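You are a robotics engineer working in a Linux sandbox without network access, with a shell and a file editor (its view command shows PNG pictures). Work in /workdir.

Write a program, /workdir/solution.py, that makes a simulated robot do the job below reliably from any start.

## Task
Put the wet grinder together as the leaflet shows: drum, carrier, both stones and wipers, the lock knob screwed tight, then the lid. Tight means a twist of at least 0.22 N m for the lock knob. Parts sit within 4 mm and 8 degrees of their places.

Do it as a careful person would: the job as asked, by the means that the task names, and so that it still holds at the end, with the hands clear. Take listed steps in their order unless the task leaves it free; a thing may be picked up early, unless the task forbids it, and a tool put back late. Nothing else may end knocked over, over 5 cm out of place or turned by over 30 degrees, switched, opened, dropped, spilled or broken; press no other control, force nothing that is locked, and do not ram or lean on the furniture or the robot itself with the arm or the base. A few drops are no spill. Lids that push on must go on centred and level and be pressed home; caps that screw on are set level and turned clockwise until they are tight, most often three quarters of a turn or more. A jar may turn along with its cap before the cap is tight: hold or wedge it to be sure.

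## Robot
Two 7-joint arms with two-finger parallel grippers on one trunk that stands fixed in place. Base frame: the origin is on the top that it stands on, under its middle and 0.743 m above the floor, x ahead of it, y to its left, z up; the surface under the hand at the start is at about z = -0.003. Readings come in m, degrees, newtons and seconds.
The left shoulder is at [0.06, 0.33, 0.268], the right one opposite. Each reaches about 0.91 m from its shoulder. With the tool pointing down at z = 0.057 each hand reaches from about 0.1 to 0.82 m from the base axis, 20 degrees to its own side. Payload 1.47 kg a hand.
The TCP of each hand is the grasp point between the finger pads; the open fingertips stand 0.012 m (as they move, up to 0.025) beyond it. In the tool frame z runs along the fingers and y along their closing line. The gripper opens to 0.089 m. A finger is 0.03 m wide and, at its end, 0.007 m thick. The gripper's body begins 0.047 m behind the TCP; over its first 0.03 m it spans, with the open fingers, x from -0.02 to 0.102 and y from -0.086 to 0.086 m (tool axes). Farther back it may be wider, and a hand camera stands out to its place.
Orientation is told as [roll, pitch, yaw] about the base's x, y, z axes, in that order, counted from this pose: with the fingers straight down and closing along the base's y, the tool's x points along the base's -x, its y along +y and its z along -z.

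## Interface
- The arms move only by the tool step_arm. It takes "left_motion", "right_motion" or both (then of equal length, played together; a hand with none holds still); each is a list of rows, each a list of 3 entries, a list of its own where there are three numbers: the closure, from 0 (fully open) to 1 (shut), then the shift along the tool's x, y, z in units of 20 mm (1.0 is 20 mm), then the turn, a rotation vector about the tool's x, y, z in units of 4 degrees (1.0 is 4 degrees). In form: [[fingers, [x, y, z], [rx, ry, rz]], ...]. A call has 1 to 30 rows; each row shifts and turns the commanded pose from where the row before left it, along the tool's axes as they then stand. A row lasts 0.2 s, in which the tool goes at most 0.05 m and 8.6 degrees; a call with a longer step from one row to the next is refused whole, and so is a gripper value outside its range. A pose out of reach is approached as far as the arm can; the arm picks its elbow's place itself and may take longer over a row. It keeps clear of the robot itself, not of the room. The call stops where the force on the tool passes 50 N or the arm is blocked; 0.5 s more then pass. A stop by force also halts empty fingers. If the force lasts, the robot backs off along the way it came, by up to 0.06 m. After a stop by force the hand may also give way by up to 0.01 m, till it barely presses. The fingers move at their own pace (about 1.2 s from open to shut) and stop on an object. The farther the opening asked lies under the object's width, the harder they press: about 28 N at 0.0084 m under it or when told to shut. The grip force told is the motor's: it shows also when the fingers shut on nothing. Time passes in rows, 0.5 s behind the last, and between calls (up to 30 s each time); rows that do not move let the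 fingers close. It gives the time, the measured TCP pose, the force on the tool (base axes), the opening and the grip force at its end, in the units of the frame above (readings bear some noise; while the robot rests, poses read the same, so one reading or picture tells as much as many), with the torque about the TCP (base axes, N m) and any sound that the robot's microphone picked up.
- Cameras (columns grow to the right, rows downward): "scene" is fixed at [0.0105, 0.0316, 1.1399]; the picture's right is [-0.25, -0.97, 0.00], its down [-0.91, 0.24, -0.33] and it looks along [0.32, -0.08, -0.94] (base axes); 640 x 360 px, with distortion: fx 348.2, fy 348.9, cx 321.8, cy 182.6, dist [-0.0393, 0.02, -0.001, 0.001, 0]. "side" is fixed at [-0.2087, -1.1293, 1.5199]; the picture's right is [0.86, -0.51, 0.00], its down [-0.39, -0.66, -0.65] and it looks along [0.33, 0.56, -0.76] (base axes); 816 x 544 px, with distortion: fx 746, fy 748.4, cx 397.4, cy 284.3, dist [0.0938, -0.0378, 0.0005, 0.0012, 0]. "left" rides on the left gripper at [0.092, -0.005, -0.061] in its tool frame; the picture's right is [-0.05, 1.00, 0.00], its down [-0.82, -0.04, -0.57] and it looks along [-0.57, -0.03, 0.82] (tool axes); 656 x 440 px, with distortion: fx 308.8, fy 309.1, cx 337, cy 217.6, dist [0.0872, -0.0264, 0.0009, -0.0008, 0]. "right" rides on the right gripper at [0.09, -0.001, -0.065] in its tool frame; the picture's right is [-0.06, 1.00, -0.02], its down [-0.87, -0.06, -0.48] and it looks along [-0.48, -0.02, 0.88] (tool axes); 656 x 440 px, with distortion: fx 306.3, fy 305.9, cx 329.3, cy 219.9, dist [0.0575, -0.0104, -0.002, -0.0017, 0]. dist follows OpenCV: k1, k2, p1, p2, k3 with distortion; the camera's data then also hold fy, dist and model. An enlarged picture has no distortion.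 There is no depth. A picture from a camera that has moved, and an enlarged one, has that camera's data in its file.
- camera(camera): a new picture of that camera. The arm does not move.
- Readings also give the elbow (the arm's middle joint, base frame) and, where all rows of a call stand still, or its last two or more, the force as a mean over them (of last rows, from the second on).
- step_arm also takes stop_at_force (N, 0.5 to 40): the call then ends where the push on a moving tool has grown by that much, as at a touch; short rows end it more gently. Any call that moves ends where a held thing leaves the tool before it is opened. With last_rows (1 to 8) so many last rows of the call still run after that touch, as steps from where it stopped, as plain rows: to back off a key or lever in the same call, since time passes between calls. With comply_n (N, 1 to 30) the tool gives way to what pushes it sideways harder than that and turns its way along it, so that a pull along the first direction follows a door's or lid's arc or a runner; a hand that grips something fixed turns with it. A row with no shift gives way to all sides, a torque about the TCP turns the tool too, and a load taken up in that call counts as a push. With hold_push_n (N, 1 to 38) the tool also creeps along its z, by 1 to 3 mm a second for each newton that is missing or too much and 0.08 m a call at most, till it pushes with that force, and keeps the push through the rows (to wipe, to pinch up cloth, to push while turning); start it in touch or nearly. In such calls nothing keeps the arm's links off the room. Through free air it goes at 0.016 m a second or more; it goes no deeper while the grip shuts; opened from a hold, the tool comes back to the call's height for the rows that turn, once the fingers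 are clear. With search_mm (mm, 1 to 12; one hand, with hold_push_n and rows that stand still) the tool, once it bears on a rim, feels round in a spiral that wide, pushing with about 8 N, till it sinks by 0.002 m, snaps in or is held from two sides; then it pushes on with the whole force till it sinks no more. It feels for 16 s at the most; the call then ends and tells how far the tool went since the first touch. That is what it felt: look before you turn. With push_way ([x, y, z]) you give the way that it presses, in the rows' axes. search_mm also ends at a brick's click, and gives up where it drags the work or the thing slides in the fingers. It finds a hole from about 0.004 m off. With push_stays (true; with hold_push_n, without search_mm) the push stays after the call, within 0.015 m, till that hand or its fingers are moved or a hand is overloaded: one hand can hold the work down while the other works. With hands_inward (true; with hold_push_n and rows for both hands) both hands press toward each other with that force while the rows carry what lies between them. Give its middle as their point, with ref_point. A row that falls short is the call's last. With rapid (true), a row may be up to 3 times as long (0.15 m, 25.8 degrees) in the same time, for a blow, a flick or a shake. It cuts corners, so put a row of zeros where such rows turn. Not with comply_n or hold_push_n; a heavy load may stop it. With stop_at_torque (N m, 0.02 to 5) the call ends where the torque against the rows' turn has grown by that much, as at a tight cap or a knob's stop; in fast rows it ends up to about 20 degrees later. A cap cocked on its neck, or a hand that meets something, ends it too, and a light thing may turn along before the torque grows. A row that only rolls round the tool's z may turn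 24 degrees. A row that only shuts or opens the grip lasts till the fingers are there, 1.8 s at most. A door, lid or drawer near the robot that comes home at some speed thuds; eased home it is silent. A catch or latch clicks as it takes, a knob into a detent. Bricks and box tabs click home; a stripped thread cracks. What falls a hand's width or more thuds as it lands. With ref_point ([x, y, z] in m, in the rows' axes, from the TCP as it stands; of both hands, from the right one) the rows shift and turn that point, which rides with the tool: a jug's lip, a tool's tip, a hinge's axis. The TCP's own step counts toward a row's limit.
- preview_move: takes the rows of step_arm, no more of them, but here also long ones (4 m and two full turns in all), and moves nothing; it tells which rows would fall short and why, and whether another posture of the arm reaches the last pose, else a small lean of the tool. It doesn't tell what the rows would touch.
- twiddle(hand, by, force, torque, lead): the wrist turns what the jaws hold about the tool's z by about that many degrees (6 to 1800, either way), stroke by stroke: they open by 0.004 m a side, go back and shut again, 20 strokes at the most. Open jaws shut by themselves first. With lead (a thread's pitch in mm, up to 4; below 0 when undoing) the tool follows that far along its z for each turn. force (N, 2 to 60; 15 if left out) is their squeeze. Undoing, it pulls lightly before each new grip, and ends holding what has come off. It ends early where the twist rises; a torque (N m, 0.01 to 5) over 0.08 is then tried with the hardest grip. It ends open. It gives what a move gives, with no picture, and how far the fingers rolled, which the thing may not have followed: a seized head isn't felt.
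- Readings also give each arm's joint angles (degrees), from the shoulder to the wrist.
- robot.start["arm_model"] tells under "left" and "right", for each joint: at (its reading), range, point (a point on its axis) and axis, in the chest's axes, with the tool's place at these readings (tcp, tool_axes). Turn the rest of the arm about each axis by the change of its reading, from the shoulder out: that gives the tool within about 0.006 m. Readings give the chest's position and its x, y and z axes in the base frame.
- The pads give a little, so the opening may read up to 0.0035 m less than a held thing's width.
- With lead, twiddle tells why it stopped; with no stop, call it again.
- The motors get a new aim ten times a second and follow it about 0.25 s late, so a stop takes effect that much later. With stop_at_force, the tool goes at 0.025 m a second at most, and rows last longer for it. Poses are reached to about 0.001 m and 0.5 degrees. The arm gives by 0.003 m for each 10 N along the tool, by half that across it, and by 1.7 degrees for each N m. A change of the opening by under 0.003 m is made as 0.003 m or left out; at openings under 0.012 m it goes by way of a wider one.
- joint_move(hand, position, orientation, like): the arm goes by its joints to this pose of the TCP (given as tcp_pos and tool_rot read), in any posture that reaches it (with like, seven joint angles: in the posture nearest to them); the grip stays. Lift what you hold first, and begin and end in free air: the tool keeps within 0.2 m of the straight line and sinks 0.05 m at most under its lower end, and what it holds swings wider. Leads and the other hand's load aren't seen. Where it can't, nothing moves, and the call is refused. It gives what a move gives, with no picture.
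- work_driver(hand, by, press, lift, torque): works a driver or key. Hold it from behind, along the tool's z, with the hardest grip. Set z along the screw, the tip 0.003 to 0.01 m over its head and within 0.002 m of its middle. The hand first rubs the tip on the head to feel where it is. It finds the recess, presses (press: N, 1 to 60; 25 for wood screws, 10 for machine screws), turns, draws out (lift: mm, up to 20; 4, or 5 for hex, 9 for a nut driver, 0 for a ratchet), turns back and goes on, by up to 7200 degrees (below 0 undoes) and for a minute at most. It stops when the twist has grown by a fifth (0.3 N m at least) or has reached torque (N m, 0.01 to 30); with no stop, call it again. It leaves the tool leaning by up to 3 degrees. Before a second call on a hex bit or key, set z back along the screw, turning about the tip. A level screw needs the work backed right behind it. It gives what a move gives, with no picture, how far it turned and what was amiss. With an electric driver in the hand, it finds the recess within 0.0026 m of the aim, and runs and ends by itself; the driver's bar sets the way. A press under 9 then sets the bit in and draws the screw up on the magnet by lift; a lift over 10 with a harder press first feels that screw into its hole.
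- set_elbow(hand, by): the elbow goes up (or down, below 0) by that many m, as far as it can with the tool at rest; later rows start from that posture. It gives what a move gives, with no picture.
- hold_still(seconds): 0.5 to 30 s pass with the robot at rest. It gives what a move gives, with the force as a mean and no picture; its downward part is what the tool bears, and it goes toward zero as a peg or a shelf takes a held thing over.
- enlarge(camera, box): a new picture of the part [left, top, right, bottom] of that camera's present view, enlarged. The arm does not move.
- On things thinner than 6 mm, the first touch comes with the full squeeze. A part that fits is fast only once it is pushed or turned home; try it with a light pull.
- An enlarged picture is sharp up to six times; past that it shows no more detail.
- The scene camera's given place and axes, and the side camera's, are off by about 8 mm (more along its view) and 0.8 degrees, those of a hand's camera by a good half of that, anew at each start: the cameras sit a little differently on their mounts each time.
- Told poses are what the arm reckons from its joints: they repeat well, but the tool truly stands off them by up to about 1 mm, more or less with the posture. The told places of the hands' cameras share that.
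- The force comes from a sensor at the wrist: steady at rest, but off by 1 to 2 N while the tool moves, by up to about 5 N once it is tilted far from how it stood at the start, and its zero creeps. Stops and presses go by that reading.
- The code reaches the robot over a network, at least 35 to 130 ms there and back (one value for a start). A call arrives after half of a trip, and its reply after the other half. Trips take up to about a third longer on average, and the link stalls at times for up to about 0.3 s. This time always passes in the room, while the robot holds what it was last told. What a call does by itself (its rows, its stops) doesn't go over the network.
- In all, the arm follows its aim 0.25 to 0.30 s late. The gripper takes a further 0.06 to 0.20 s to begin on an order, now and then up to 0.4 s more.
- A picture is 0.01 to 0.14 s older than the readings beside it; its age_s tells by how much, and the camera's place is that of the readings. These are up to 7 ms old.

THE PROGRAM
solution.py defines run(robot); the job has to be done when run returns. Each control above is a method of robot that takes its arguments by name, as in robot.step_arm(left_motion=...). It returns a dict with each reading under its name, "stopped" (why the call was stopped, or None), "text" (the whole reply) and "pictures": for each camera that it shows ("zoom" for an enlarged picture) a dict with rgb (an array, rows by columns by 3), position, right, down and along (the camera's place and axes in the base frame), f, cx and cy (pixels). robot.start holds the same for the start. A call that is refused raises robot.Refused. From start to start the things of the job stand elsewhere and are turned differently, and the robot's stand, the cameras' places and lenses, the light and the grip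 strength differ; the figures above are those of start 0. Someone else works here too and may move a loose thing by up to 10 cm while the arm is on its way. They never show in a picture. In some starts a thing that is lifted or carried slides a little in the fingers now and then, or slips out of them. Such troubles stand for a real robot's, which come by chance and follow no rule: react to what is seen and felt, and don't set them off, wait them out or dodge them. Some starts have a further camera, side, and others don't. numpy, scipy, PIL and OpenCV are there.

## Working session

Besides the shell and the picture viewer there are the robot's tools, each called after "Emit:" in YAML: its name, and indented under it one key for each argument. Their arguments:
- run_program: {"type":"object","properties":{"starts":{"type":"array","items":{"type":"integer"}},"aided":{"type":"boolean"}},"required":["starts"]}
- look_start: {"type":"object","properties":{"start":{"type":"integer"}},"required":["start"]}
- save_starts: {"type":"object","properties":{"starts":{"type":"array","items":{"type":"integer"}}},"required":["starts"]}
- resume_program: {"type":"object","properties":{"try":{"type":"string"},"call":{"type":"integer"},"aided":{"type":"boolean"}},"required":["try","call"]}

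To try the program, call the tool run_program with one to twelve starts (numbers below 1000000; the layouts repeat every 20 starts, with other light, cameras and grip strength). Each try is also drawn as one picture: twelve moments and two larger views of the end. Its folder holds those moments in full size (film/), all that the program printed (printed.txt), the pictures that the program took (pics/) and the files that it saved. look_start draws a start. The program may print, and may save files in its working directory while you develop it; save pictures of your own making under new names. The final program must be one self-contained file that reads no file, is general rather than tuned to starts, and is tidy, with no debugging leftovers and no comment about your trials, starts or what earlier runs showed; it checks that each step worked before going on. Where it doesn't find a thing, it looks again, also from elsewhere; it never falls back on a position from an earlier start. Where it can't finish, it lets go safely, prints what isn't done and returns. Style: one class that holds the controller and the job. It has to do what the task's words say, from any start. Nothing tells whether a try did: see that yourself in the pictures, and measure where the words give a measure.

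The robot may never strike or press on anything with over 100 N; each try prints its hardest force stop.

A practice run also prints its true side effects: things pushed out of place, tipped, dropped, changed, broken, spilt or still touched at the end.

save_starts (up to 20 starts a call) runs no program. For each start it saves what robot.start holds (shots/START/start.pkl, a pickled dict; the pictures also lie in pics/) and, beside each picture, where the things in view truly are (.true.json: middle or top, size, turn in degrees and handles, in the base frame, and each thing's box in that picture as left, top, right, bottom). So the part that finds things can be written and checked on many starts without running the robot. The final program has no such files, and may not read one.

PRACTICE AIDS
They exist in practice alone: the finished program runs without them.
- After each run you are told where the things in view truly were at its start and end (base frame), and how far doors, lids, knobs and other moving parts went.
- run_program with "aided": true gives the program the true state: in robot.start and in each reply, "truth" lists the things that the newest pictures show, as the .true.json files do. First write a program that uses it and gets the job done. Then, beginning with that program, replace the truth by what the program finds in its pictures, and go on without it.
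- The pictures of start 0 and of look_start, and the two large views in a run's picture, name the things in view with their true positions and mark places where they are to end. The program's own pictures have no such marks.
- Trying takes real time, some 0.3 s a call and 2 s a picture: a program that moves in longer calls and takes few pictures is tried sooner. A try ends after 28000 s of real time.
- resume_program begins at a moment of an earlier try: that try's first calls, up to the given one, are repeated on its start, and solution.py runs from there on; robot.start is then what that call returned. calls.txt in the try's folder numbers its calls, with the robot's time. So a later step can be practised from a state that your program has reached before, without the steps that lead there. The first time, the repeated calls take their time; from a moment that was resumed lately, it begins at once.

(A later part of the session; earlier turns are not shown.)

```bash
cd /workdir; cat dev/shapes.py
```

```text
# ---------------------------------------------------------------- the parts and the robot

OPEN = 88.8  # the gripper's full opening


def base_model():
    flats = np.vstack([box(-x, x, -y, y, 153.5, 165.5) for x, y in ((3.95, 3.65), (5.35, 1.46))])
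    panel = slab(68.16, 36.69, [32.7, 17.7, 17.7, 32.7], [(0, 106.6), (0, 108.65), (1.8, 110.45)]) + [0, 153.6, 0]
    return make_model(
        [lathe([(62.8, 64.3), (62.8, 71.3)], 32), lathe([(5.57, 71.3), (5.57, 153.5)], 16), flats,
         lathe([(3.68, 165.5), (3.68, 176.65), (2.33, 178)], 16), panel],
        bulk=[slab(99, 156, 50, [(0, 0), (0, 63)], 2) + [0, 57, 0],
              slab(80, 49, 25, [(0, 63), (0, 98), (8, 105)], 2) + [0, 153.6, 0]], step=1.5)


def drum_model():
    wall = lathe([(87, 0), (87, 106), (88, 0), (89, 106)], 24).reshape(4, 24, 3)
    return make_model(
        [lathe([(11.05, 10.6), (11.05, 78.2)], 24)],
        [lathe([(89.23, 106.3)], 64), lathe([(86.28, 106.3)], 64), lathe([(85.47, 10.6)], 64),
         lathe([(6.44, 78.2)], 24)],
        [lathe([(86, 0), (86, 10.5)], 24), *(wall[:, [k - 1, k]].reshape(-1, 3) for k in range(24))])


def carrier_model():
    half = [box(-19.92, 19.92, 25.97, 29.43, 0, 79.53), box(-72.8, 72.8, 25.97, 29.43, 0, 7.5),
            box(-6.4, 6.4, 29.43, 42.1, 53, 66.4), box(-7.36, 7.36, 42.1, 74.42, 52.4, 67.06)]
    for x0, x1 in ((15.74, 20.28), (68.52, 73)):
        prong = extrude([(4.54, 0), (26.5, 0), (26.5, 13.7), (14.7, 35.5), (10.35, 35.5), (4.54, 26.4)], x0, x1)
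        half += [prong, prong * [1, -1, 1], box(x0, x1, -4.54, 4.54, 0, 13.15)]
    hole = box(-6.04, 6.04, -4.19, 4.19, 79.53, 79.53)[[0, 2, 6, 4]]
    slot = box(-4.64, 4.64, 43.53, 73.19, 67.06, 67.06)[[0, 2, 6, 4]]
    return make_model([box(-11.97, 11.97, -25.97, 25.97, 67.5, 79.53), *paired(half)], [hole, *paired([slot])])


def stone_model():
    roller = lathe([(22.26, -20.88), (23.08, -20.06), (23.08, 20.06), (22.26, 20.88)], 32)
    axle = lathe([(3.61, -30.35), (3.61, 30.35)], 16)
    return make_model([roller[:, [2, 0, 1]], axle[:, [2, 0, 1]]], step=1.5)


def wiper_model():
    head = slab(6.44, 16.64, 1.62, [(1.62, -17.2), (0, -15.6), (0, -1.62), (1.62, 0)], 2)
    return make_model([head, box(-1.81, 1.81, -12, 12, -83, -16)], step=1.5)


def knob_model():
    lobes = np.radians(np.arange(6) * 60)[:, None]
    rim = (11.74 * np.exp(1j * lobes) + 5.8 * np.exp(1j * (lobes + np.radians([-30, -15, 0, 15, 30])))).ravel()
    body = [np.c_[rim.real, rim.imag, np.full(len(rim), z)] for z in (6.86, 20.05)]
    return make_model([np.vstack([*body, lathe([(14.55, 21.93)], 24)])], bulk=[lathe([(9, 0), (9, 6.8)], 8)], step=1.0)


def lid_model():
    return make_model([lathe([(90.64, 8.5), (90.64, 9)], 64), lathe([(11.04, 26.2), (8.34, 30.1)], 24),
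                       lathe([(8.34, 30.1), (11.35, 43.3), (10.73, 44.7)], 24)], step=1.5)


def holder_model():
    return make_model([box(-124.8, 124.8, -38.7, 38.7, 0, 10)],
                      bulk=[box(x - 8, x + 8, -20, 20, 10, 37) for x in (-55, -103.6)], step=4.0)


def fingertip(gap):
    """How far the fingertips stand beyond the TCP at an opening, both in mm."""
    return np.sqrt(55 ** 2 - (gap / 2 - 9) ** 2) - 29.7


@cache
def hand_model(gap):
    """The gripper with its camera in the tool's frame, at an opening in mm."""
    y, tip = gap / 2, fingertip(gap)

    def plate(half, y0, y1, end, corner):
        return slab(half, 20, corner, [(0, y + y0), (0, y + y1)], 3)[:, [0, 2, 1]] + [0, 0, tip + end - 20]

    def link(outline_yz):
        swing = rot([-np.degrees(np.arcsin((y - 9) / 55)), 0, 0])
        return extrude(outline_yz, -1, 1) @ swing.T

    side = [plate(14.64, 0, 1.95, -1.28, 2.7), plate(15.9, 1.95, 6.9, 0, 3.8), plate(7.7, 6.9, 14, -10.3, 2)]
    links = [box(-16, 16, y - 0.1, y + 7, tip - 42, tip - 34),
             extrude(np.add([(7, -30), (14, -30), (33, -58), (27, -68), (4, -50)], [y, tip]), -8, 8),
             link([(-6, -5), (20, 5), (29, 44), (22, 55), (-6, 60)]) * [7, 1, 1] + [0, 35, -90.9],
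             link([(-6, -5), (6, -5), (6, 61), (-6, 61)]) * [16, 1, 1] + [0, 20, -75.9]]
    body = [np.vstack([box(-24, 24, -30, 30, -60, -47), box(-30, 30, -50, 50, -100, -80), lathe([(40, -150)], 8)]),
            box(-57, -30, -18, 18, -121, -83), box(76, 113, -24, 24, -102, -60), box(30, 100, -16, 16, -150, -100),
            lathe([(48, -150), (85, -210), (85, -300)], 8)]
    return make_model(paired(side), bulk=[*paired(links), *body], step=1.0)


def stand_model():
    """The camera pole and the feet of the arms, in the base frame."""
    foot = [lathe([(66, 0), (66, 20), (58, 200)], 12), box(-75, 75, -75, 75, 0, 6)]
    return make_model([], bulk=[lathe([(55, 0), (55, 90)], 12), box(-120, 66, -30, 30, 80, 120),
                                box(-150, 24, -24, 24, 120, 600),
                                *(solid + [60, y, 0] for solid in foot for y in (-330, 330))])
```

```bash
cd /workdir; cat dev/body.py
```

```text
# ---------------------------------------------------------------- what is known of the parts

SIDES = {"left": 1, "right": -1}
ORDER = ("drum", "carrier", "stone", "stone", "wiper", "wiper", "knob", "lid")
STAND = stand_model()
MODELS = {"base": base_model(), "drum": drum_model(), "carrier": carrier_model(), "stone": stone_model(),
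          "wiper": wiper_model(), "knob": knob_model(), "lid": lid_model(), "holder": holder_model()}

# The turn about z, in degrees, after which a part looks the same; 0 where it is round.
PERIODS = {"base": 360, "drum": 0, "carrier": 180, "stone": 180, "wiper": 180, "knob": 60, "lid": 0}

# How a part stands out: its tint, the solids that show it, their middle and radius, and what looks alike.
LOOKS = {
    "base": Bag(tint=(1, -1, -0.7, 0), patch=MODELS["base"].solids[:5:4], middle=(0, 153.6, 109), radius=45, alike=()),
    "drum": Bag(tint=(-1, -1, -1, 0), patch=[lathe([(89, 106)]) / 1000], middle=(0, 0, 106), radius=80,
                alike=("stand", "base", "lid", "carrier")),
    "lid": Bag(tint=(1, -1, 0, 0), patch=MODELS["lid"].solids[1:], middle=(0, 0, 37), radius=12,
               alike=("base", "knob")),
    "carrier": Bag(tint=(-1, -1, -1, 0), patch=MODELS["carrier"].solids, middle=(0, 0, 45), radius=50,
                   alike=("stand", "base", "drum", "lid", "stone", "holder")),
    "knob": Bag(tint=(1, -1, 0, 0), patch=MODELS["knob"].solids, middle=(0, 0, 13), radius=16,
                alike=("base", "lid")),
    "stone": Bag(tint=(-1, -1, 0, 6), patch=MODELS["stone"].solids, middle=(0, 0, 0), radius=24,
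                 alike=("stand", "base", "drum", "carrier")),
    "wiper": Bag(tint=(1, 0.3, 0.5, 0), patch=MODELS["wiper"].solids, middle=(0, 0, -25), radius=16,
                 alike=("base", "lid", "knob")),
}

# Where a part ends: what carries it, its places on that, how far above them it first meets something,
# how high the hand may plan to let it slide home, and below which height it has surely gone in.
PLACES = {
    "drum": Bag(host="base", seats=[(0, 0, 71.3)], entry=107, slack=0, taken=3),
    "carrier": Bag(host="base", seats=[(0, 0, 85.9)], entry=92, slack=0, taken=3.5),
    "stone": Bag(host="carrier", seats=[(44.4, 0, 19.3), (-44.4, 0, 19.3)], entry=96, slack=14, taken=16),
    "wiper": Bag(host="carrier", seats=[(0, 58.3, 84.3), (0, -58.3, 84.3)], entry=90, slack=42, taken=60),
    "knob": Bag(host="base", seats=[(0, 0, 165.5)], entry=30, slack=0, taken=11.3),
    "lid": Bag(host="drum", seats=[(0, 0, 100.7)], entry=9, slack=0, taken=3),
}

# Where a part is held: the point, the tool's yaws, the width, how far the fingertips pass the point, and a cost.
GRIPS = {
    "drum": [((0, 0, 70), range(0, 360, 30), 22.1, 14, 0)],
    "carrier": [((0, 0, 73.5), (90, 270), 24, 7.5, 0), ((0, 58, 60), (90, 270), 14.7, 10, 8),
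                ((0, -58, 60), (90, 270), 14.7, 10, 8), ((0, 0, 22), (0, 180), 58.9, 10, 8)],
    "stone": [((0, 0, 0), (0, 180), 46.2, 4.5, 0)],
    "wiper": [((0, 0, -8), (0, 180), 33.3, 7, 3), ((0, 0, -8), (90, 270), 12.9, 7, 0)],
    "knob": [((0, 0, 14.5), range(0, 360, 60), 30, 7, 0), ((0, 0, 14.5), range(30, 360, 60), 35, 7, 8)],
    "lid": [((0, 0, 41), range(0, 360, 30), 22.7, 9, 0)],
}
AWKWARD = 8  # a grip that costs this much serves only to set a part down anew
STEEPEST = 56  # how far the tool may lean, in degrees
PITCH, TORQUE = 1.25, 0.33  # the lock knob's thread in mm, and the twist that it is given in N m
PATIENCE = 8  # tries for one part

# Spots on the table (x, y to the hand's side, yaw) that each hand looks at, round by round.
VANTAGES = ([(0.36, 0.36, 90), (0.36, 0.12, 130)], [(0.2, 0.52, 20), (0.5, 0.3, -90), (0.24, 0.06, -20)],
            [(0.3, 0.4, -130), (0.42, 0.04, 60)])


def orientations(kind, tumbled):
    """The ways a part may be turned: standing, or lying anyhow."""
    spins = [rot([0, 0, spin]) for spin in range(0, PERIODS[kind] or 1, 15 if tumbled else 5)]
    if not tumbled:
        return spins
    z, around = np.linspace(-0.995, 0.995, 200), np.arange(200) * np.pi * (3 - np.sqrt(5))
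    ups = np.c_[np.sqrt(1 - z ** 2) * np.cos(around), np.sqrt(1 - z ** 2) * np.sin(around), z]
    return [align(UP, up) @ spin for up in ups for spin in spins]


def astray(kind, A, B):
    """The angle between two poses of a part, its symmetry allowed for."""
    D = inv(A) @ B
    if kind == "stone":
        return np.degrees(np.arccos(min(1, abs(D[0, 0]))))
    twist = wrap(heading(D[:3, 0]), PERIODS[kind]) if PERIODS[kind] else 0
    return max(angle(D[:3, 2], UP), abs(twist))


def tilt(kind, T):
    """How far a part is from standing, in degrees."""
    return abs(90 - angle(T[:3, 0], UP)) if kind == "stone" else angle(T[:3, 2], UP)


# ---------------------------------------------------------------- the job

class Grinder:
    """Drives both arms and puts the grinder together.

    Each known thing has a kind and a pose; while a hand holds it, the pose is in that tool's frame.
    A step that fails raises RuntimeError; the job then goes on from what is still known.
    """

    def __init__(self, robot):
        self.robot = robot
        self.now = dict(robot.start)
        self.shoulder, self.mount, self.lens = {}, {}, {}
        for hand in SIDES:
            point = robot.start["arm_model"][hand]["point"][1]
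            self.shoulder[hand] = np.add(robot.start["chest position"], point)
            self.lens[hand] = make_view(robot.start["pictures"][hand])
            self.mount[hand] = inv(self.tool(hand)) @ self.lens[hand].told
        self.error = {hand: np.eye(4) for hand in SIDES}
        self.closure = {hand: 0.0 for hand in SIDES}
        self.scale, self.table = 1.08, -0.005
        self.things, self.spots = [], []
        self.random = np.random.default_rng(0)
        self.tries = 0

    # ------------------------------------------------------------ readings

    def call(self, control, **arguments):
        reply = getattr(self.robot, control)(**arguments)
        self.now.update(reply)
        return reply

    def tool(self, hand):
        turned = Rotation.from_euler("xyz", self.now[hand + "_tool_rot"], degrees=True).as_matrix()
        return pose(turned @ DOWN, self.now[hand + "_tcp_pos"])

    def gap(self, hand):
        return self.now[hand + "_finger_gap"] * 1000

    def camera(self, hand):
        return self.tool(hand) @ self.mount[hand] @ self.error[hand]

    def mm(self, *lengths):
        """Metres on the actual set for nominal mm."""
        return np.squeeze(lengths) * self.scale / 1000

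    def where(self, thing):
        return self.tool(thing.hand) @ thing.pose if thing.hand else thing.pose

    def corners(self, thing, T=None):
        return apply((self.where(thing) if T is None else T) @ sized(self.scale), MODELS[thing.kind].corners)

    def load(self, hand):
        return next((thing for thing in self.things if thing.hand == hand), None)

    def known(self, kind):
        return [thing for thing in self.things if thing.kind == kind]

    def fitted(self, kind):
        return [thing for thing in self.known(kind) if thing.seat is not None]

    def forget(self, thing):
        self.things = [other for other in self.things if other is not thing]

    def lost(self, thing, why):
        """Forgets where a thing is; gives the error to raise."""
        self.forget(thing)
        return RuntimeError(f"the {thing.kind} {why}")

    # ------------------------------------------------------------ motion

    def polar(self, hand, T):
        """A tool pose as radius, azimuth, height, yaw and leans, all as seen from the arm's foot."""
        out = T[:3, 3] - self.shoulder[hand]
        lean = align(UP, -T[:3, 2])
        yaw = heading((lean.T @ T[:3, :3] @ DOWN)[:, 0])
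        leans = rot([0, 0, -heading(out)]) @ rotvec(lean)
        return np.array([norm(out[:2]), heading(out), T[2, 3], (yaw - heading(out)) % 360, *leans[:2]])

    def from_polar(self, hand, c):
        around = rot([0, 0, c[1]])
        place = self.shoulder[hand] * [1, 1, 0] + around @ [c[0], 0, c[2]]
        return pose(facing(c[1] + c[3], around @ [*c[4:], 0]), place)

    def polar_now(self, hand):
        """The present pose, its yaw counted the way the wrist is wound."""
        c = self.polar(hand, self.tool(hand))
        wound = 180 + SIDES[hand] * self.now[hand + "_joint angles"][6]
        c[3] = wound + wrap(c[3] - wound)
        return c

    def rows(self, hand, path):
        steps = [inv(A) @ B for A, B in zip([self.tool(hand), *path], path)]
        return [[self.closure[hand], list(D[:3, 3] / 0.02), list(rotvec(D) / 4)] for D in steps]

    def play(self, hand, path, **options):
        """Runs the tool along a path of poses; tells why it was stopped, if it was."""
        rows = self.rows(hand, path)
        for first in range(0, len(rows), 30):
            stopped = self.call("step_arm", **{hand + "_motion": rows[first:first + 30]}, **options)["stopped"]
            if stopped:
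                return stopped
        return None

    def move(self, hand, T, pace=0.02, **options):
        """A straight move at pace m a row."""
        start = self.tool(hand)
        D = inv(start) @ T
        count = int(max(norm(D[:3, 3]) / pace, norm(rotvec(D)) / 6)) + 1
        return self.play(hand, [between(start, T, k / count) for k in range(1, count + 1)] + [T] * 2, **options)

    def settle(self, hand, T):
        """Moves through free air till the tool reads as asked."""
        for _ in range(4):
            D = inv(self.tool(hand)) @ T
            if norm(D[:3, 3]) < 0.0002 and norm(rotvec(D)) < 0.12:
                return
            if self.move(hand, T):
                raise RuntimeError(f"the {hand} hand was stopped")
        if norm(self.tool(hand)[:3, 3] - T[:3, 3]) > 0.002:
            raise RuntimeError(f"the {hand} hand does not get there")

    def grip(self, hand, gap):
        """Sets the opening in mm; 0 holds."""
        self.closure[hand] = float(np.clip(1 - gap / OPEN, 0, 1))
        self.play(hand, [self.tool(hand)])

    def cruise(self, T, thing=None, held=None):
        """The TCP height from which the hand and its load pass over everything."""
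        points = hand_model(46).corners
        if thing:
            points = np.vstack([points, self.corners(thing, thing.pose if held is None else held)])
        tops = [self.corners(other)[:, 2].max() for other in self.things if not other.hand]
        return max([self.table + self.mm(178), *tops]) + 0.025 - (points @ T[2, :3]).min()

    def route(self, hand, a, T, thing=None, held=None):
        """The corners of the way from a to pose T, in polar form: up, round the arm's foot and down."""
        b = self.polar(hand, T)
        height = max(self.cruise(self.from_polar(hand, c), thing, held) for c in np.linspace(a, b, 5))
        return [a, np.r_[a[:2], max(a[2], height), a[3:]], np.r_[b[:2], max(b[2], height), b[3:]], b]

    def travel(self, hand, T):
        """Goes to a pose over the top of everything, with the other arm out of the way."""
        self.make_room(hand)
        self.sweep(hand, T)

    def sweep(self, hand, T):
        corners, path = self.route(hand, self.polar_now(hand), T, self.load(hand)), []
        for a, b in zip(corners, corners[1:]):
            marks = [self.from_polar(hand, c) for c in np.linspace(a, b, 11)]
            steps = [inv(A) @ B for A, B in zip(marks, marks[1:])]
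            count = np.ceil(14 * max(max(norm(D[:3, 3]) / 0.04, norm(rotvec(D)) / 7.5) for D in steps) - 1e-3)
            eased = 0.5 - 0.5 * np.cos(np.linspace(0, np.pi, int(count) + 1)[1:])
            path += [self.from_polar(hand, a + (b - a) * share) for share in eased]
        stopped = self.play(hand, path + [T] * 3)
        if stopped or norm(self.tool(hand)[:3, 3] - T[:3, 3]) > 0.015:
            raise RuntimeError(f"the {hand} hand did not arrive: {stopped or 'out of reach'}")

    def park(self, hand):
        T = self.from_polar(hand, [0.26, 50 * SIDES[hand], 0.4, 180 - 60 * SIDES[hand], 0, 0])
        if norm(self.tool(hand)[:3, 3] - T[:3, 3]) > 0.02:
            self.sweep(hand, T)

    def make_room(self, hand):
        self.park("left" if hand == "right" else "right")

    # ------------------------------------------------------------ reach and room

    def strain(self, hand, T):
        """How awkward a pose is for an arm; infinite where it is surely out of reach."""
        out = T[:3, 3] - 0.247 * T[:3, 2] - self.shoulder[hand]
        across = out * [1, 1, 0] - T[:3, 2] * (out[:2] @ T[:2, 2])
        wrist = norm(out - 0.076 * across / norm(across))
        _, azimuth, _, yaw, sideways, _ = self.polar(hand, T)
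        if not 0.115 < wrist < 0.65 or abs(yaw - 180) > 168 or abs(azimuth) > 125:
            return np.inf
        return (max(0, 0.17 - wrist) * 40 + max(0, wrist - 0.45) * 5 + max(0, wrist - 0.6) * 60
                + ((yaw - 180) / 170) ** 4 + abs(sideways) / 60)

    def reaches(self, hand, stops, thing=None, held=None):
        """Whether the arm can go from stop to stop, high enough for a load."""
        self.make_room(hand)
        here, path = self.polar_now(hand), []
        for T in stops:
            _, a, b, here = self.route(hand, here, T, thing, held)
            path += [self.from_polar(hand, c) for c in np.linspace(a, b, 5)] + [T]
        try:
            reply = self.robot.preview_move(**{hand + "_motion": self.rows(hand, path)})
        except self.robot.Refused:
            return False
        return "every row is in reach" in reply["text"]

    def apart(self, model, M, but=None, limit=0.01):
        """How near a model comes to the table and what stands on it, up to a limit; below zero inside."""
        least = min(limit, apply(M, model.corners)[:, 2].min() - self.table)
        others = [(MODELS[thing.kind], thing.pose @ sized(self.scale))
                  for thing in self.things if not thing.hand and thing is not but]
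        for other, N in [(STAND, shift(z=self.table)), *others]:
            least = clearance(model, apply(inv(M) @ N, other.cloud), least)
            least = clearance(other, apply(inv(N) @ M, model.cloud), least)
            if least < 0:
                break
        return least

    def room(self, T, gap, but=None):
        """How near the hand comes to anything; its wrist may not lean out over the leaflet behind the base."""
        tip, wrist = apply(inv(self.known("base")[0].pose) @ T, [[0, 0, 0], [0, 0, -0.29]])[:, 1]
        return 0.0 if wrist > max(tip, 0.1) + 0.13 else self.apart(hand_model(round(gap)), T, but)

    # ------------------------------------------------------------ seeing

    def viewpoint(self, hand, target, yaw, slant, distance):
        """The tool pose that shows a target from a distance, slant degrees off the vertical."""
        mount = self.mount[hand]
        ray = mount[:3, :3] @ rot([5, 0, 0]) @ UP
        pitch = rot([0, np.degrees(np.arctan2(-ray[0], ray[2])) - slant, 0])
        at = np.array(target, float)
        for _ in range(8):
< truncated lines 304-319 >
...f they are given."""
        size = np.array(self.lens[hand].rgb.shape[1::-1])
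        middle = half = size / 2
        if points is not None:
            pixels = np.clip(project(self.lens[hand], apply(inv(self.camera(hand)), points)), 0, size)
            half = half * np.clip((np.ptp(pixels, axis=0) * 1.08 / size).max() + 0.04, 1 / 6, 1)
            middle = np.clip((pixels.min(0) + pixels.max(0)) / 2, half, size - half)
        frame = [int(v) for v in (*(middle - half), *(middle + half))]
        view = make_view(self.call("enlarge", camera=hand, box=frame)["pictures"]["zoom"])
        view.hand, view.gap, view.tool = hand, self.gap(hand), view.told @ inv(self.mount[hand])
        return view

    def eye(self, view):
        return view.told @ self.error[view.hand]

    def screen(self, view, thing):
        """Notes in a view what may hide the thing; the lid is clear."""
        eye = self.eye(view)
        view.screens = [(hand_model(round(view.gap)), inv(view.tool) @ eye)]
        view.screens += [(MODELS[other.kind], inv(self.where(other) @ sized(self.scale)) @ eye)
                         for other in self.things if other is not thing and other.kind != "lid"]

    def refine(self, thing, views, T, spread, reach, axes=np.eye(3)):
        """Fits a thing to views from pose T on; gives the pose and the share of its outline that agrees.

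        spread is how far it may have shifted (mm) and turned (degrees) along some axes.
        """
        for view in views:
            self.screen(view, thing)
        frame = pose(axes, T[:3, 3])
        cameras, rest = [inv(self.eye(view)) @ frame for view in views], inv(frame) @ T @ sized(self.scale)

        def place(x):
            slips = [shift(*x[6 + 2 * k:8 + 2 * k] / 1000) for k in range(len(views))]
            return [slip @ camera @ nudge(x) @ rest for slip, camera in zip(slips, cameras)]

        slack = [0.3 if len(views) > 1 else 0.01] * 2 * len(views)
        x, shares = fit([(view, MODELS[thing.kind]) for view in views], place, [*spread, *slack], narrowing(reach, 0.7))
        return frame @ nudge(x) @ inv(frame) @ T, shares.mean()

    def calibrate(self, base):
        """Measures the cameras' mounting, the set's size and the table's height on the fingers and the base."""
        fingers, views = [], []
        start = base.pose @ sized(self.scale)
        for hand, side in SIDES.items():
            for yaw, slant, distance in ((130, 48, 0.26), (80, 10, 0.4), (10, 14, 0.27), (-70, 35, 0.4),
                                         (-120, 48, 0.27)):
                if self.visit(hand, self.viewpoint(hand, apply(start, [0, 0, 0.12]), 180 - side * yaw, slant, distance)):
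                    shown = MODELS["base"].solids[:5 if distance > 0.3 else 4]
                    views.append(self.look(hand, apply(start, np.vstack(shown))))
                    self.screen(views[-1], base)
                    for k in (1, -1) if distance > 0.3 else ():
                        fingers.append(self.look(hand, apply(self.tool(hand), box(-20, 20, 38 * k, 60 * k, -22, 20) / 1000)))
        return self.solve_calibration(base, views, fingers)

    def solve_calibration(self, base, views, fingers):
        start = base.pose @ sized(self.scale)

        def unpack(x):
            errors = {"left": nudge(x[:6]), "right": nudge(x[6:12])}
            return errors, start @ nudge([*x[12:15], 0, 0, x[15]]) @ sized(1 + x[16] / 100)

        def place(x):
            errors, T = unpack(x)
            cameras = {hand: inv(self.mount[hand] @ errors[hand]) for hand in SIDES}
            return ([cameras[view.hand] @ inv(view.tool @ nudge(x[17 + 6 * k:])) @ T for k, view in enumerate(views)]
                    + [cameras[view.hand] for view in fingers])

        sights = [(view, MODELS["base"]) for view in views] + [(view, hand_model(OPEN)) for view in fingers]
        spread = [4, 4, 6, 0.4, 0.4, 0.4] * 2 + [10, 10, 6, 4, 5] + [0.25, 0.25, 0.25, 0.03, 0.03, 0.03] * len(views)
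        x, shares = fit(sights, place, spread, narrowing(20, 0.5))
        note("calibrated", x[:17], shares)
        if len(views) < 4 or shares[:len(views)].mean() < 0.7:
            return False
        self.error, T = unpack(x)
        self.scale = norm(T[:3, 0])
        base.pose, self.table = T @ sized(1 / self.scale), T[2, 3]
        return True

    # ------------------------------------------------------------ finding

    def tinted(self, view, kind, distance, masked):
        """A coarse copy of a view with the tint of a kind, blank where the robot and masked kinds are."""
        view = shrunk(view, min(1, distance / view.f / 0.0015))
        tint, camera = tint_map(view.rgb, LOOKS[kind].tint), inv(self.eye(view))
        others = [(hand_model(round(view.gap)), view.tool)] + [(STAND, shift(z=self.table))] * ("stand" in masked)
        others += [(MODELS[thing.kind], self.where(thing) @ sized(self.scale))
                   for thing in self.things if thing.kind in masked]
        cover = sum(silhouette(view, model.solids, camera @ M, tint.shape) for model, M in others)
        view.free = cv2.dilate(cover, np.ones((3, 3))) == 0
        view.tint = np.where(view.free, tint, np.median(tint[view.free] if view.free.any() else tint))
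        return view

    def pixels(self, view, points):
        """For each point its pixel's number in a view, and whether that shows it."""
        pixels = project(view, apply(inv(self.eye(view)), points))
        shown = inside(view, pixels)
        column, row = np.where(shown[:, None], np.round(pixels), 0).astype(int).T
        return row * view.rgb.shape[1] + column, shown & view.free[row, column]

    def blobs(self, kind, views, masked):
        """The places in reach where views agree on a blob of the kind's tint, the clearest first."""
        look = LOOKS[kind]
        radius, step = self.mm(look.radius), max(0.005, self.mm(look.radius) / 6)
        rest = self.table + self.mm(look.middle[2]) - MODELS[kind].corners[:, 2].min() * self.scale
        points = lattice(np.arange(-0.1, 0.8, step), np.arange(-0.9, 0.9, step), np.arange(0.005, 0.24, 0.012))
        points = points[np.min([norm(points[:, :2] - at[:2]) for at in self.shoulder.values()], 0) < 0.72]
        total, count = 0, 0.7
        for view in views:
            distance = view.told[2, 3] - rest
            view = self.tinted(view, kind, distance, masked)
            size = radius * view.f / distance
            index, shown = self.pixels(view, points)
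            tint = np.maximum(view.tint, np.median(view.tint))
            total += (blur(tint, 0.5 * size) - blur(tint, 1.3 * size)).ravel()[index] * shown
            count += shown
        score = total / count * np.interp(np.abs(points[:, 2] - rest), (0.01, 0.04), (1, 0.75))
        for _ in range(4):
            best = points[score.argmax()]
            note("blob", kind, best * 1000, score.max())
            yield best
            score[norm((points - best) * [1, 1, 0.4]) < 2 * radius] = -np.inf

    def match(self, kind, views, seed, turns, masked):
        """Distinct poses near a seed at which the kind's silhouette stands out from its rim, the best first."""
        look = LOOKS[kind]
        points = seed + lattice(*[np.arange(-15, 16) * 0.003] * 3)
        body = shift(*-self.mm(*look.middle))
        span = norm(np.vstack(look.patch) * self.scale + body[:3, 3]).max()
        lenses = []
        for view in views:
            camera = inv(self.eye(view))
            centre = apply(camera, seed)
            view = self.tinted(view, kind, norm(centre), masked)
            if inside(view, project(view, centre)):
                half = int(1.25 * span * view.f / centre[2]) + 6
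                canvas = Bag(f=view.f, centre=view.centre - project(view, centre) + half)
                lenses.append((blur(view.tint, 0.8), camera, canvas, (2 * half + 1,) * 2, *self.pixels(view, points)))
        found = []
        for R in turns:
            T, score = pose(R, seed) @ body, np.zeros(len(points))
            for tint, camera, canvas, size, index, shown in lenses:
                mask = silhouette(canvas, look.patch, camera @ T @ sized(self.scale), size)
                rim = cv2.dilate(mask, np.ones((9, 9))) - mask
                kernel = (mask / (mask.sum() + 1) - rim / (rim.sum() + 1)) * mask.sum() ** 0.25
                score += cv2.filter2D(tint, -1, kernel - kernel.mean()).ravel()[index] * shown
            foot = points[:, 2] - seed[2] + apply(T @ sized(self.scale), MODELS[kind].corners)[:, 2].min() - self.table
            score[(foot < -0.006) | (foot > (0.006 if kind == "base" else 0.25))] = -np.inf
            found.append(Bag(score=score.max(), pose=pose(R, points[score.argmax()]) @ body))
        distinct = []
        for guess in sorted(found, key=lambda guess: -guess.score)[:300]:
            if all(astray(kind, guess.pose, other.pose) > 25 for other in distinct) and len(distinct) < 8:
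                distinct.append(guess)
        return distinct

    def inspect(self, point, radius):
        """Enlarged pictures of a spot from two sides."""
        around = point + lattice(*[(-0.012, 0.012)] * 2, (0, 0.02))
        others = [(MODELS[thing.kind], inv(thing.pose @ sized(self.scale)))
                  for thing in self.things if not thing.hand and thing.kind not in ("lid", "holder")]
        options, views, rays = [], [], []
        for hand, yaw, slant in product(SIDES, range(30, 360, 30), (25, 12)):
            T = self.viewpoint(hand, point, yaw, slant, 0.42)
            eye = (T @ self.mount[hand])[:3, 3]
            ends = np.vstack([around, around + 0.2 * (around - eye)])
            crossed = np.any([hidden(model, apply(M, eye), apply(M, ends)) for model, M in others], 0)
            cost = self.strain(hand, T) + 5 * crossed.mean() + 4 * norm(point - self.shoulder[hand])
            if cost < np.inf and not self.load(hand):
                options.append(Bag(cost=cost + self.random.uniform(0, 0.3), hand=hand, tool=T, ray=eye - point))
        for _ in range(min(10, len(options))):
            costs = [option.cost - sum(angle(option.ray, ray) for ray in rays) / 20 for option in options]
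            option = options.pop(int(np.argmin(costs)))
            if self.visit(option.hand, option.tool):
                views.append(self.look(option.hand, point + lattice(*[(-radius, radius)] * 2, (0,))))
                rays.append(option.ray)
                if len(views) == 2:
                    return views
        return []

    def identify(self, thing, views, seed, masked):
        """The pose of a thing that views show near a seed, or None."""
        kind, found = thing.kind, []
        for tumbled in (False, True):
            for guess in self.match(kind, views, seed, orientations(kind, tumbled), masked)[:8 if tumbled else 3]:
                T, share = self.refine(thing, views, guess.pose, [5, 5, 5, *[8 if tumbled else 2] * 2, 8], 8)
                gap = self.apart(MODELS[kind], T @ sized(self.scale))
                found.append(Bag(pose=T, share=share, gap=gap, score=share - 15 * abs(gap)))
                note("guess", kind, tumbled, guess.score, share, gap, T[:3, 3] * 1000, tilt(kind, T))
            best = max(found, key=lambda guess: guess.score)
            if best.share > (0.6 if tumbled else 0.68) and (tumbled or best.gap > -0.003):
                show(self, views, thing, best.pose, "found", best.share)
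                return self.levelled(thing, best.pose)
        show(self, views, thing, best.pose, "rejected", best.share)
        return None

    def levelled(self, thing, T):
        """A measured pose, set level and on the table where it nearly is."""
        if thing.kind == "stone":
            T = T @ turn(x=-heading([T[2, 2], T[2, 1]]))
        if tilt(thing.kind, T) < 3:
            T = pose(align(T[:3, 2], UP) @ T[:3, :3], T[:3, 3])
        gap = self.corners(thing, T)[:, 2].min() - self.table
        return shift(z=-gap) @ T if gap < 0.002 else T

    def find(self, kind, views, masked):
        """Looks closer at the likely places of a part till one holds it."""
        thing = Bag(kind=kind, pose=None, hand=None, seat=0 if kind == "base" else None)
        for seed in self.blobs(kind, views, masked):
            if kind == "base":
                thing.pose = self.match(kind, views, seed, orientations(kind, False), masked)[0].pose
                thing.pose = thing.pose if self.calibrate(thing) else None
            else:
                span = norm(MODELS[kind].corners * self.scale - self.mm(*LOOKS[kind].middle)).max()
                close = self.inspect(seed, min(span + 0.03, 0.11))
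                thing.pose = self.identify(thing, close, seed, masked) if close else None
            if thing.pose is not None:
                if kind in ("drum", "carrier", "stone", "wiper"):
                    thing.seat = next((seat for seat, goal in self.seats(kind).items() if self.sits(thing, goal)), None)
                self.things.append(thing)
                return

    def missing(self):
        return [kind for kind in LOOKS for _ in range(max(1, ORDER.count(kind)) - len(self.known(kind)))]

    def survey(self):
        """Finds every part whose place is not known, looking from further places while one is missing."""
        for attempt, vantages in enumerate(VANTAGES):
            if not self.missing():
                break
            views = [self.look(hand) for hand, side in SIDES.items() for x, y, yaw in vantages if not self.load(hand)
                     and self.visit(hand, self.viewpoint(hand, (x, side * y, self.table), 180 - side * yaw, 8, 0.56))]
            for kind in self.missing():
                if kind == "base" or self.known("base"):
                    self.find(kind, views, (kind,) if attempt == 1 else (kind, *LOOKS[kind].alike))
            if not self.spots and not self.missing():
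                self.map_table(views)
        if self.missing():
            raise LookupError(f"not found: {', '.join(self.missing())}")

    def map_table(self, views):
        """Notes spots that are surely on the table, and the holder under the stones and wipers."""
        places = [thing.pose[:3, 3] for thing in self.things]
        self.spots = [np.r_[(a + b)[:2] / 2, self.table] for a, b in combinations_with_replacement(places, 2)]
        stones, wipers = (np.mean([thing.pose[:3, 3] for thing in self.known(kind)], 0) for kind in ("stone", "wiper"))
        T = pose(rot([0, 0, heading(stones - wipers)]), [*(0.6 * stones + 0.4 * wipers)[:2], self.table])
        holder = Bag(kind="holder", pose=T, hand=None, seat=None)
        views = [view for view in views if inside(view, project(view, apply(inv(self.eye(view)), T[:3, 3])), 40)]
        if views:
            holder.pose, share = self.refine(holder, views, T, [6, 6, 0.3, 0.1, 0.1, 4], 12)
            show(self, views, holder, holder.pose, "found", share)
            if share > 0.5:
                self.things.append(holder)
```

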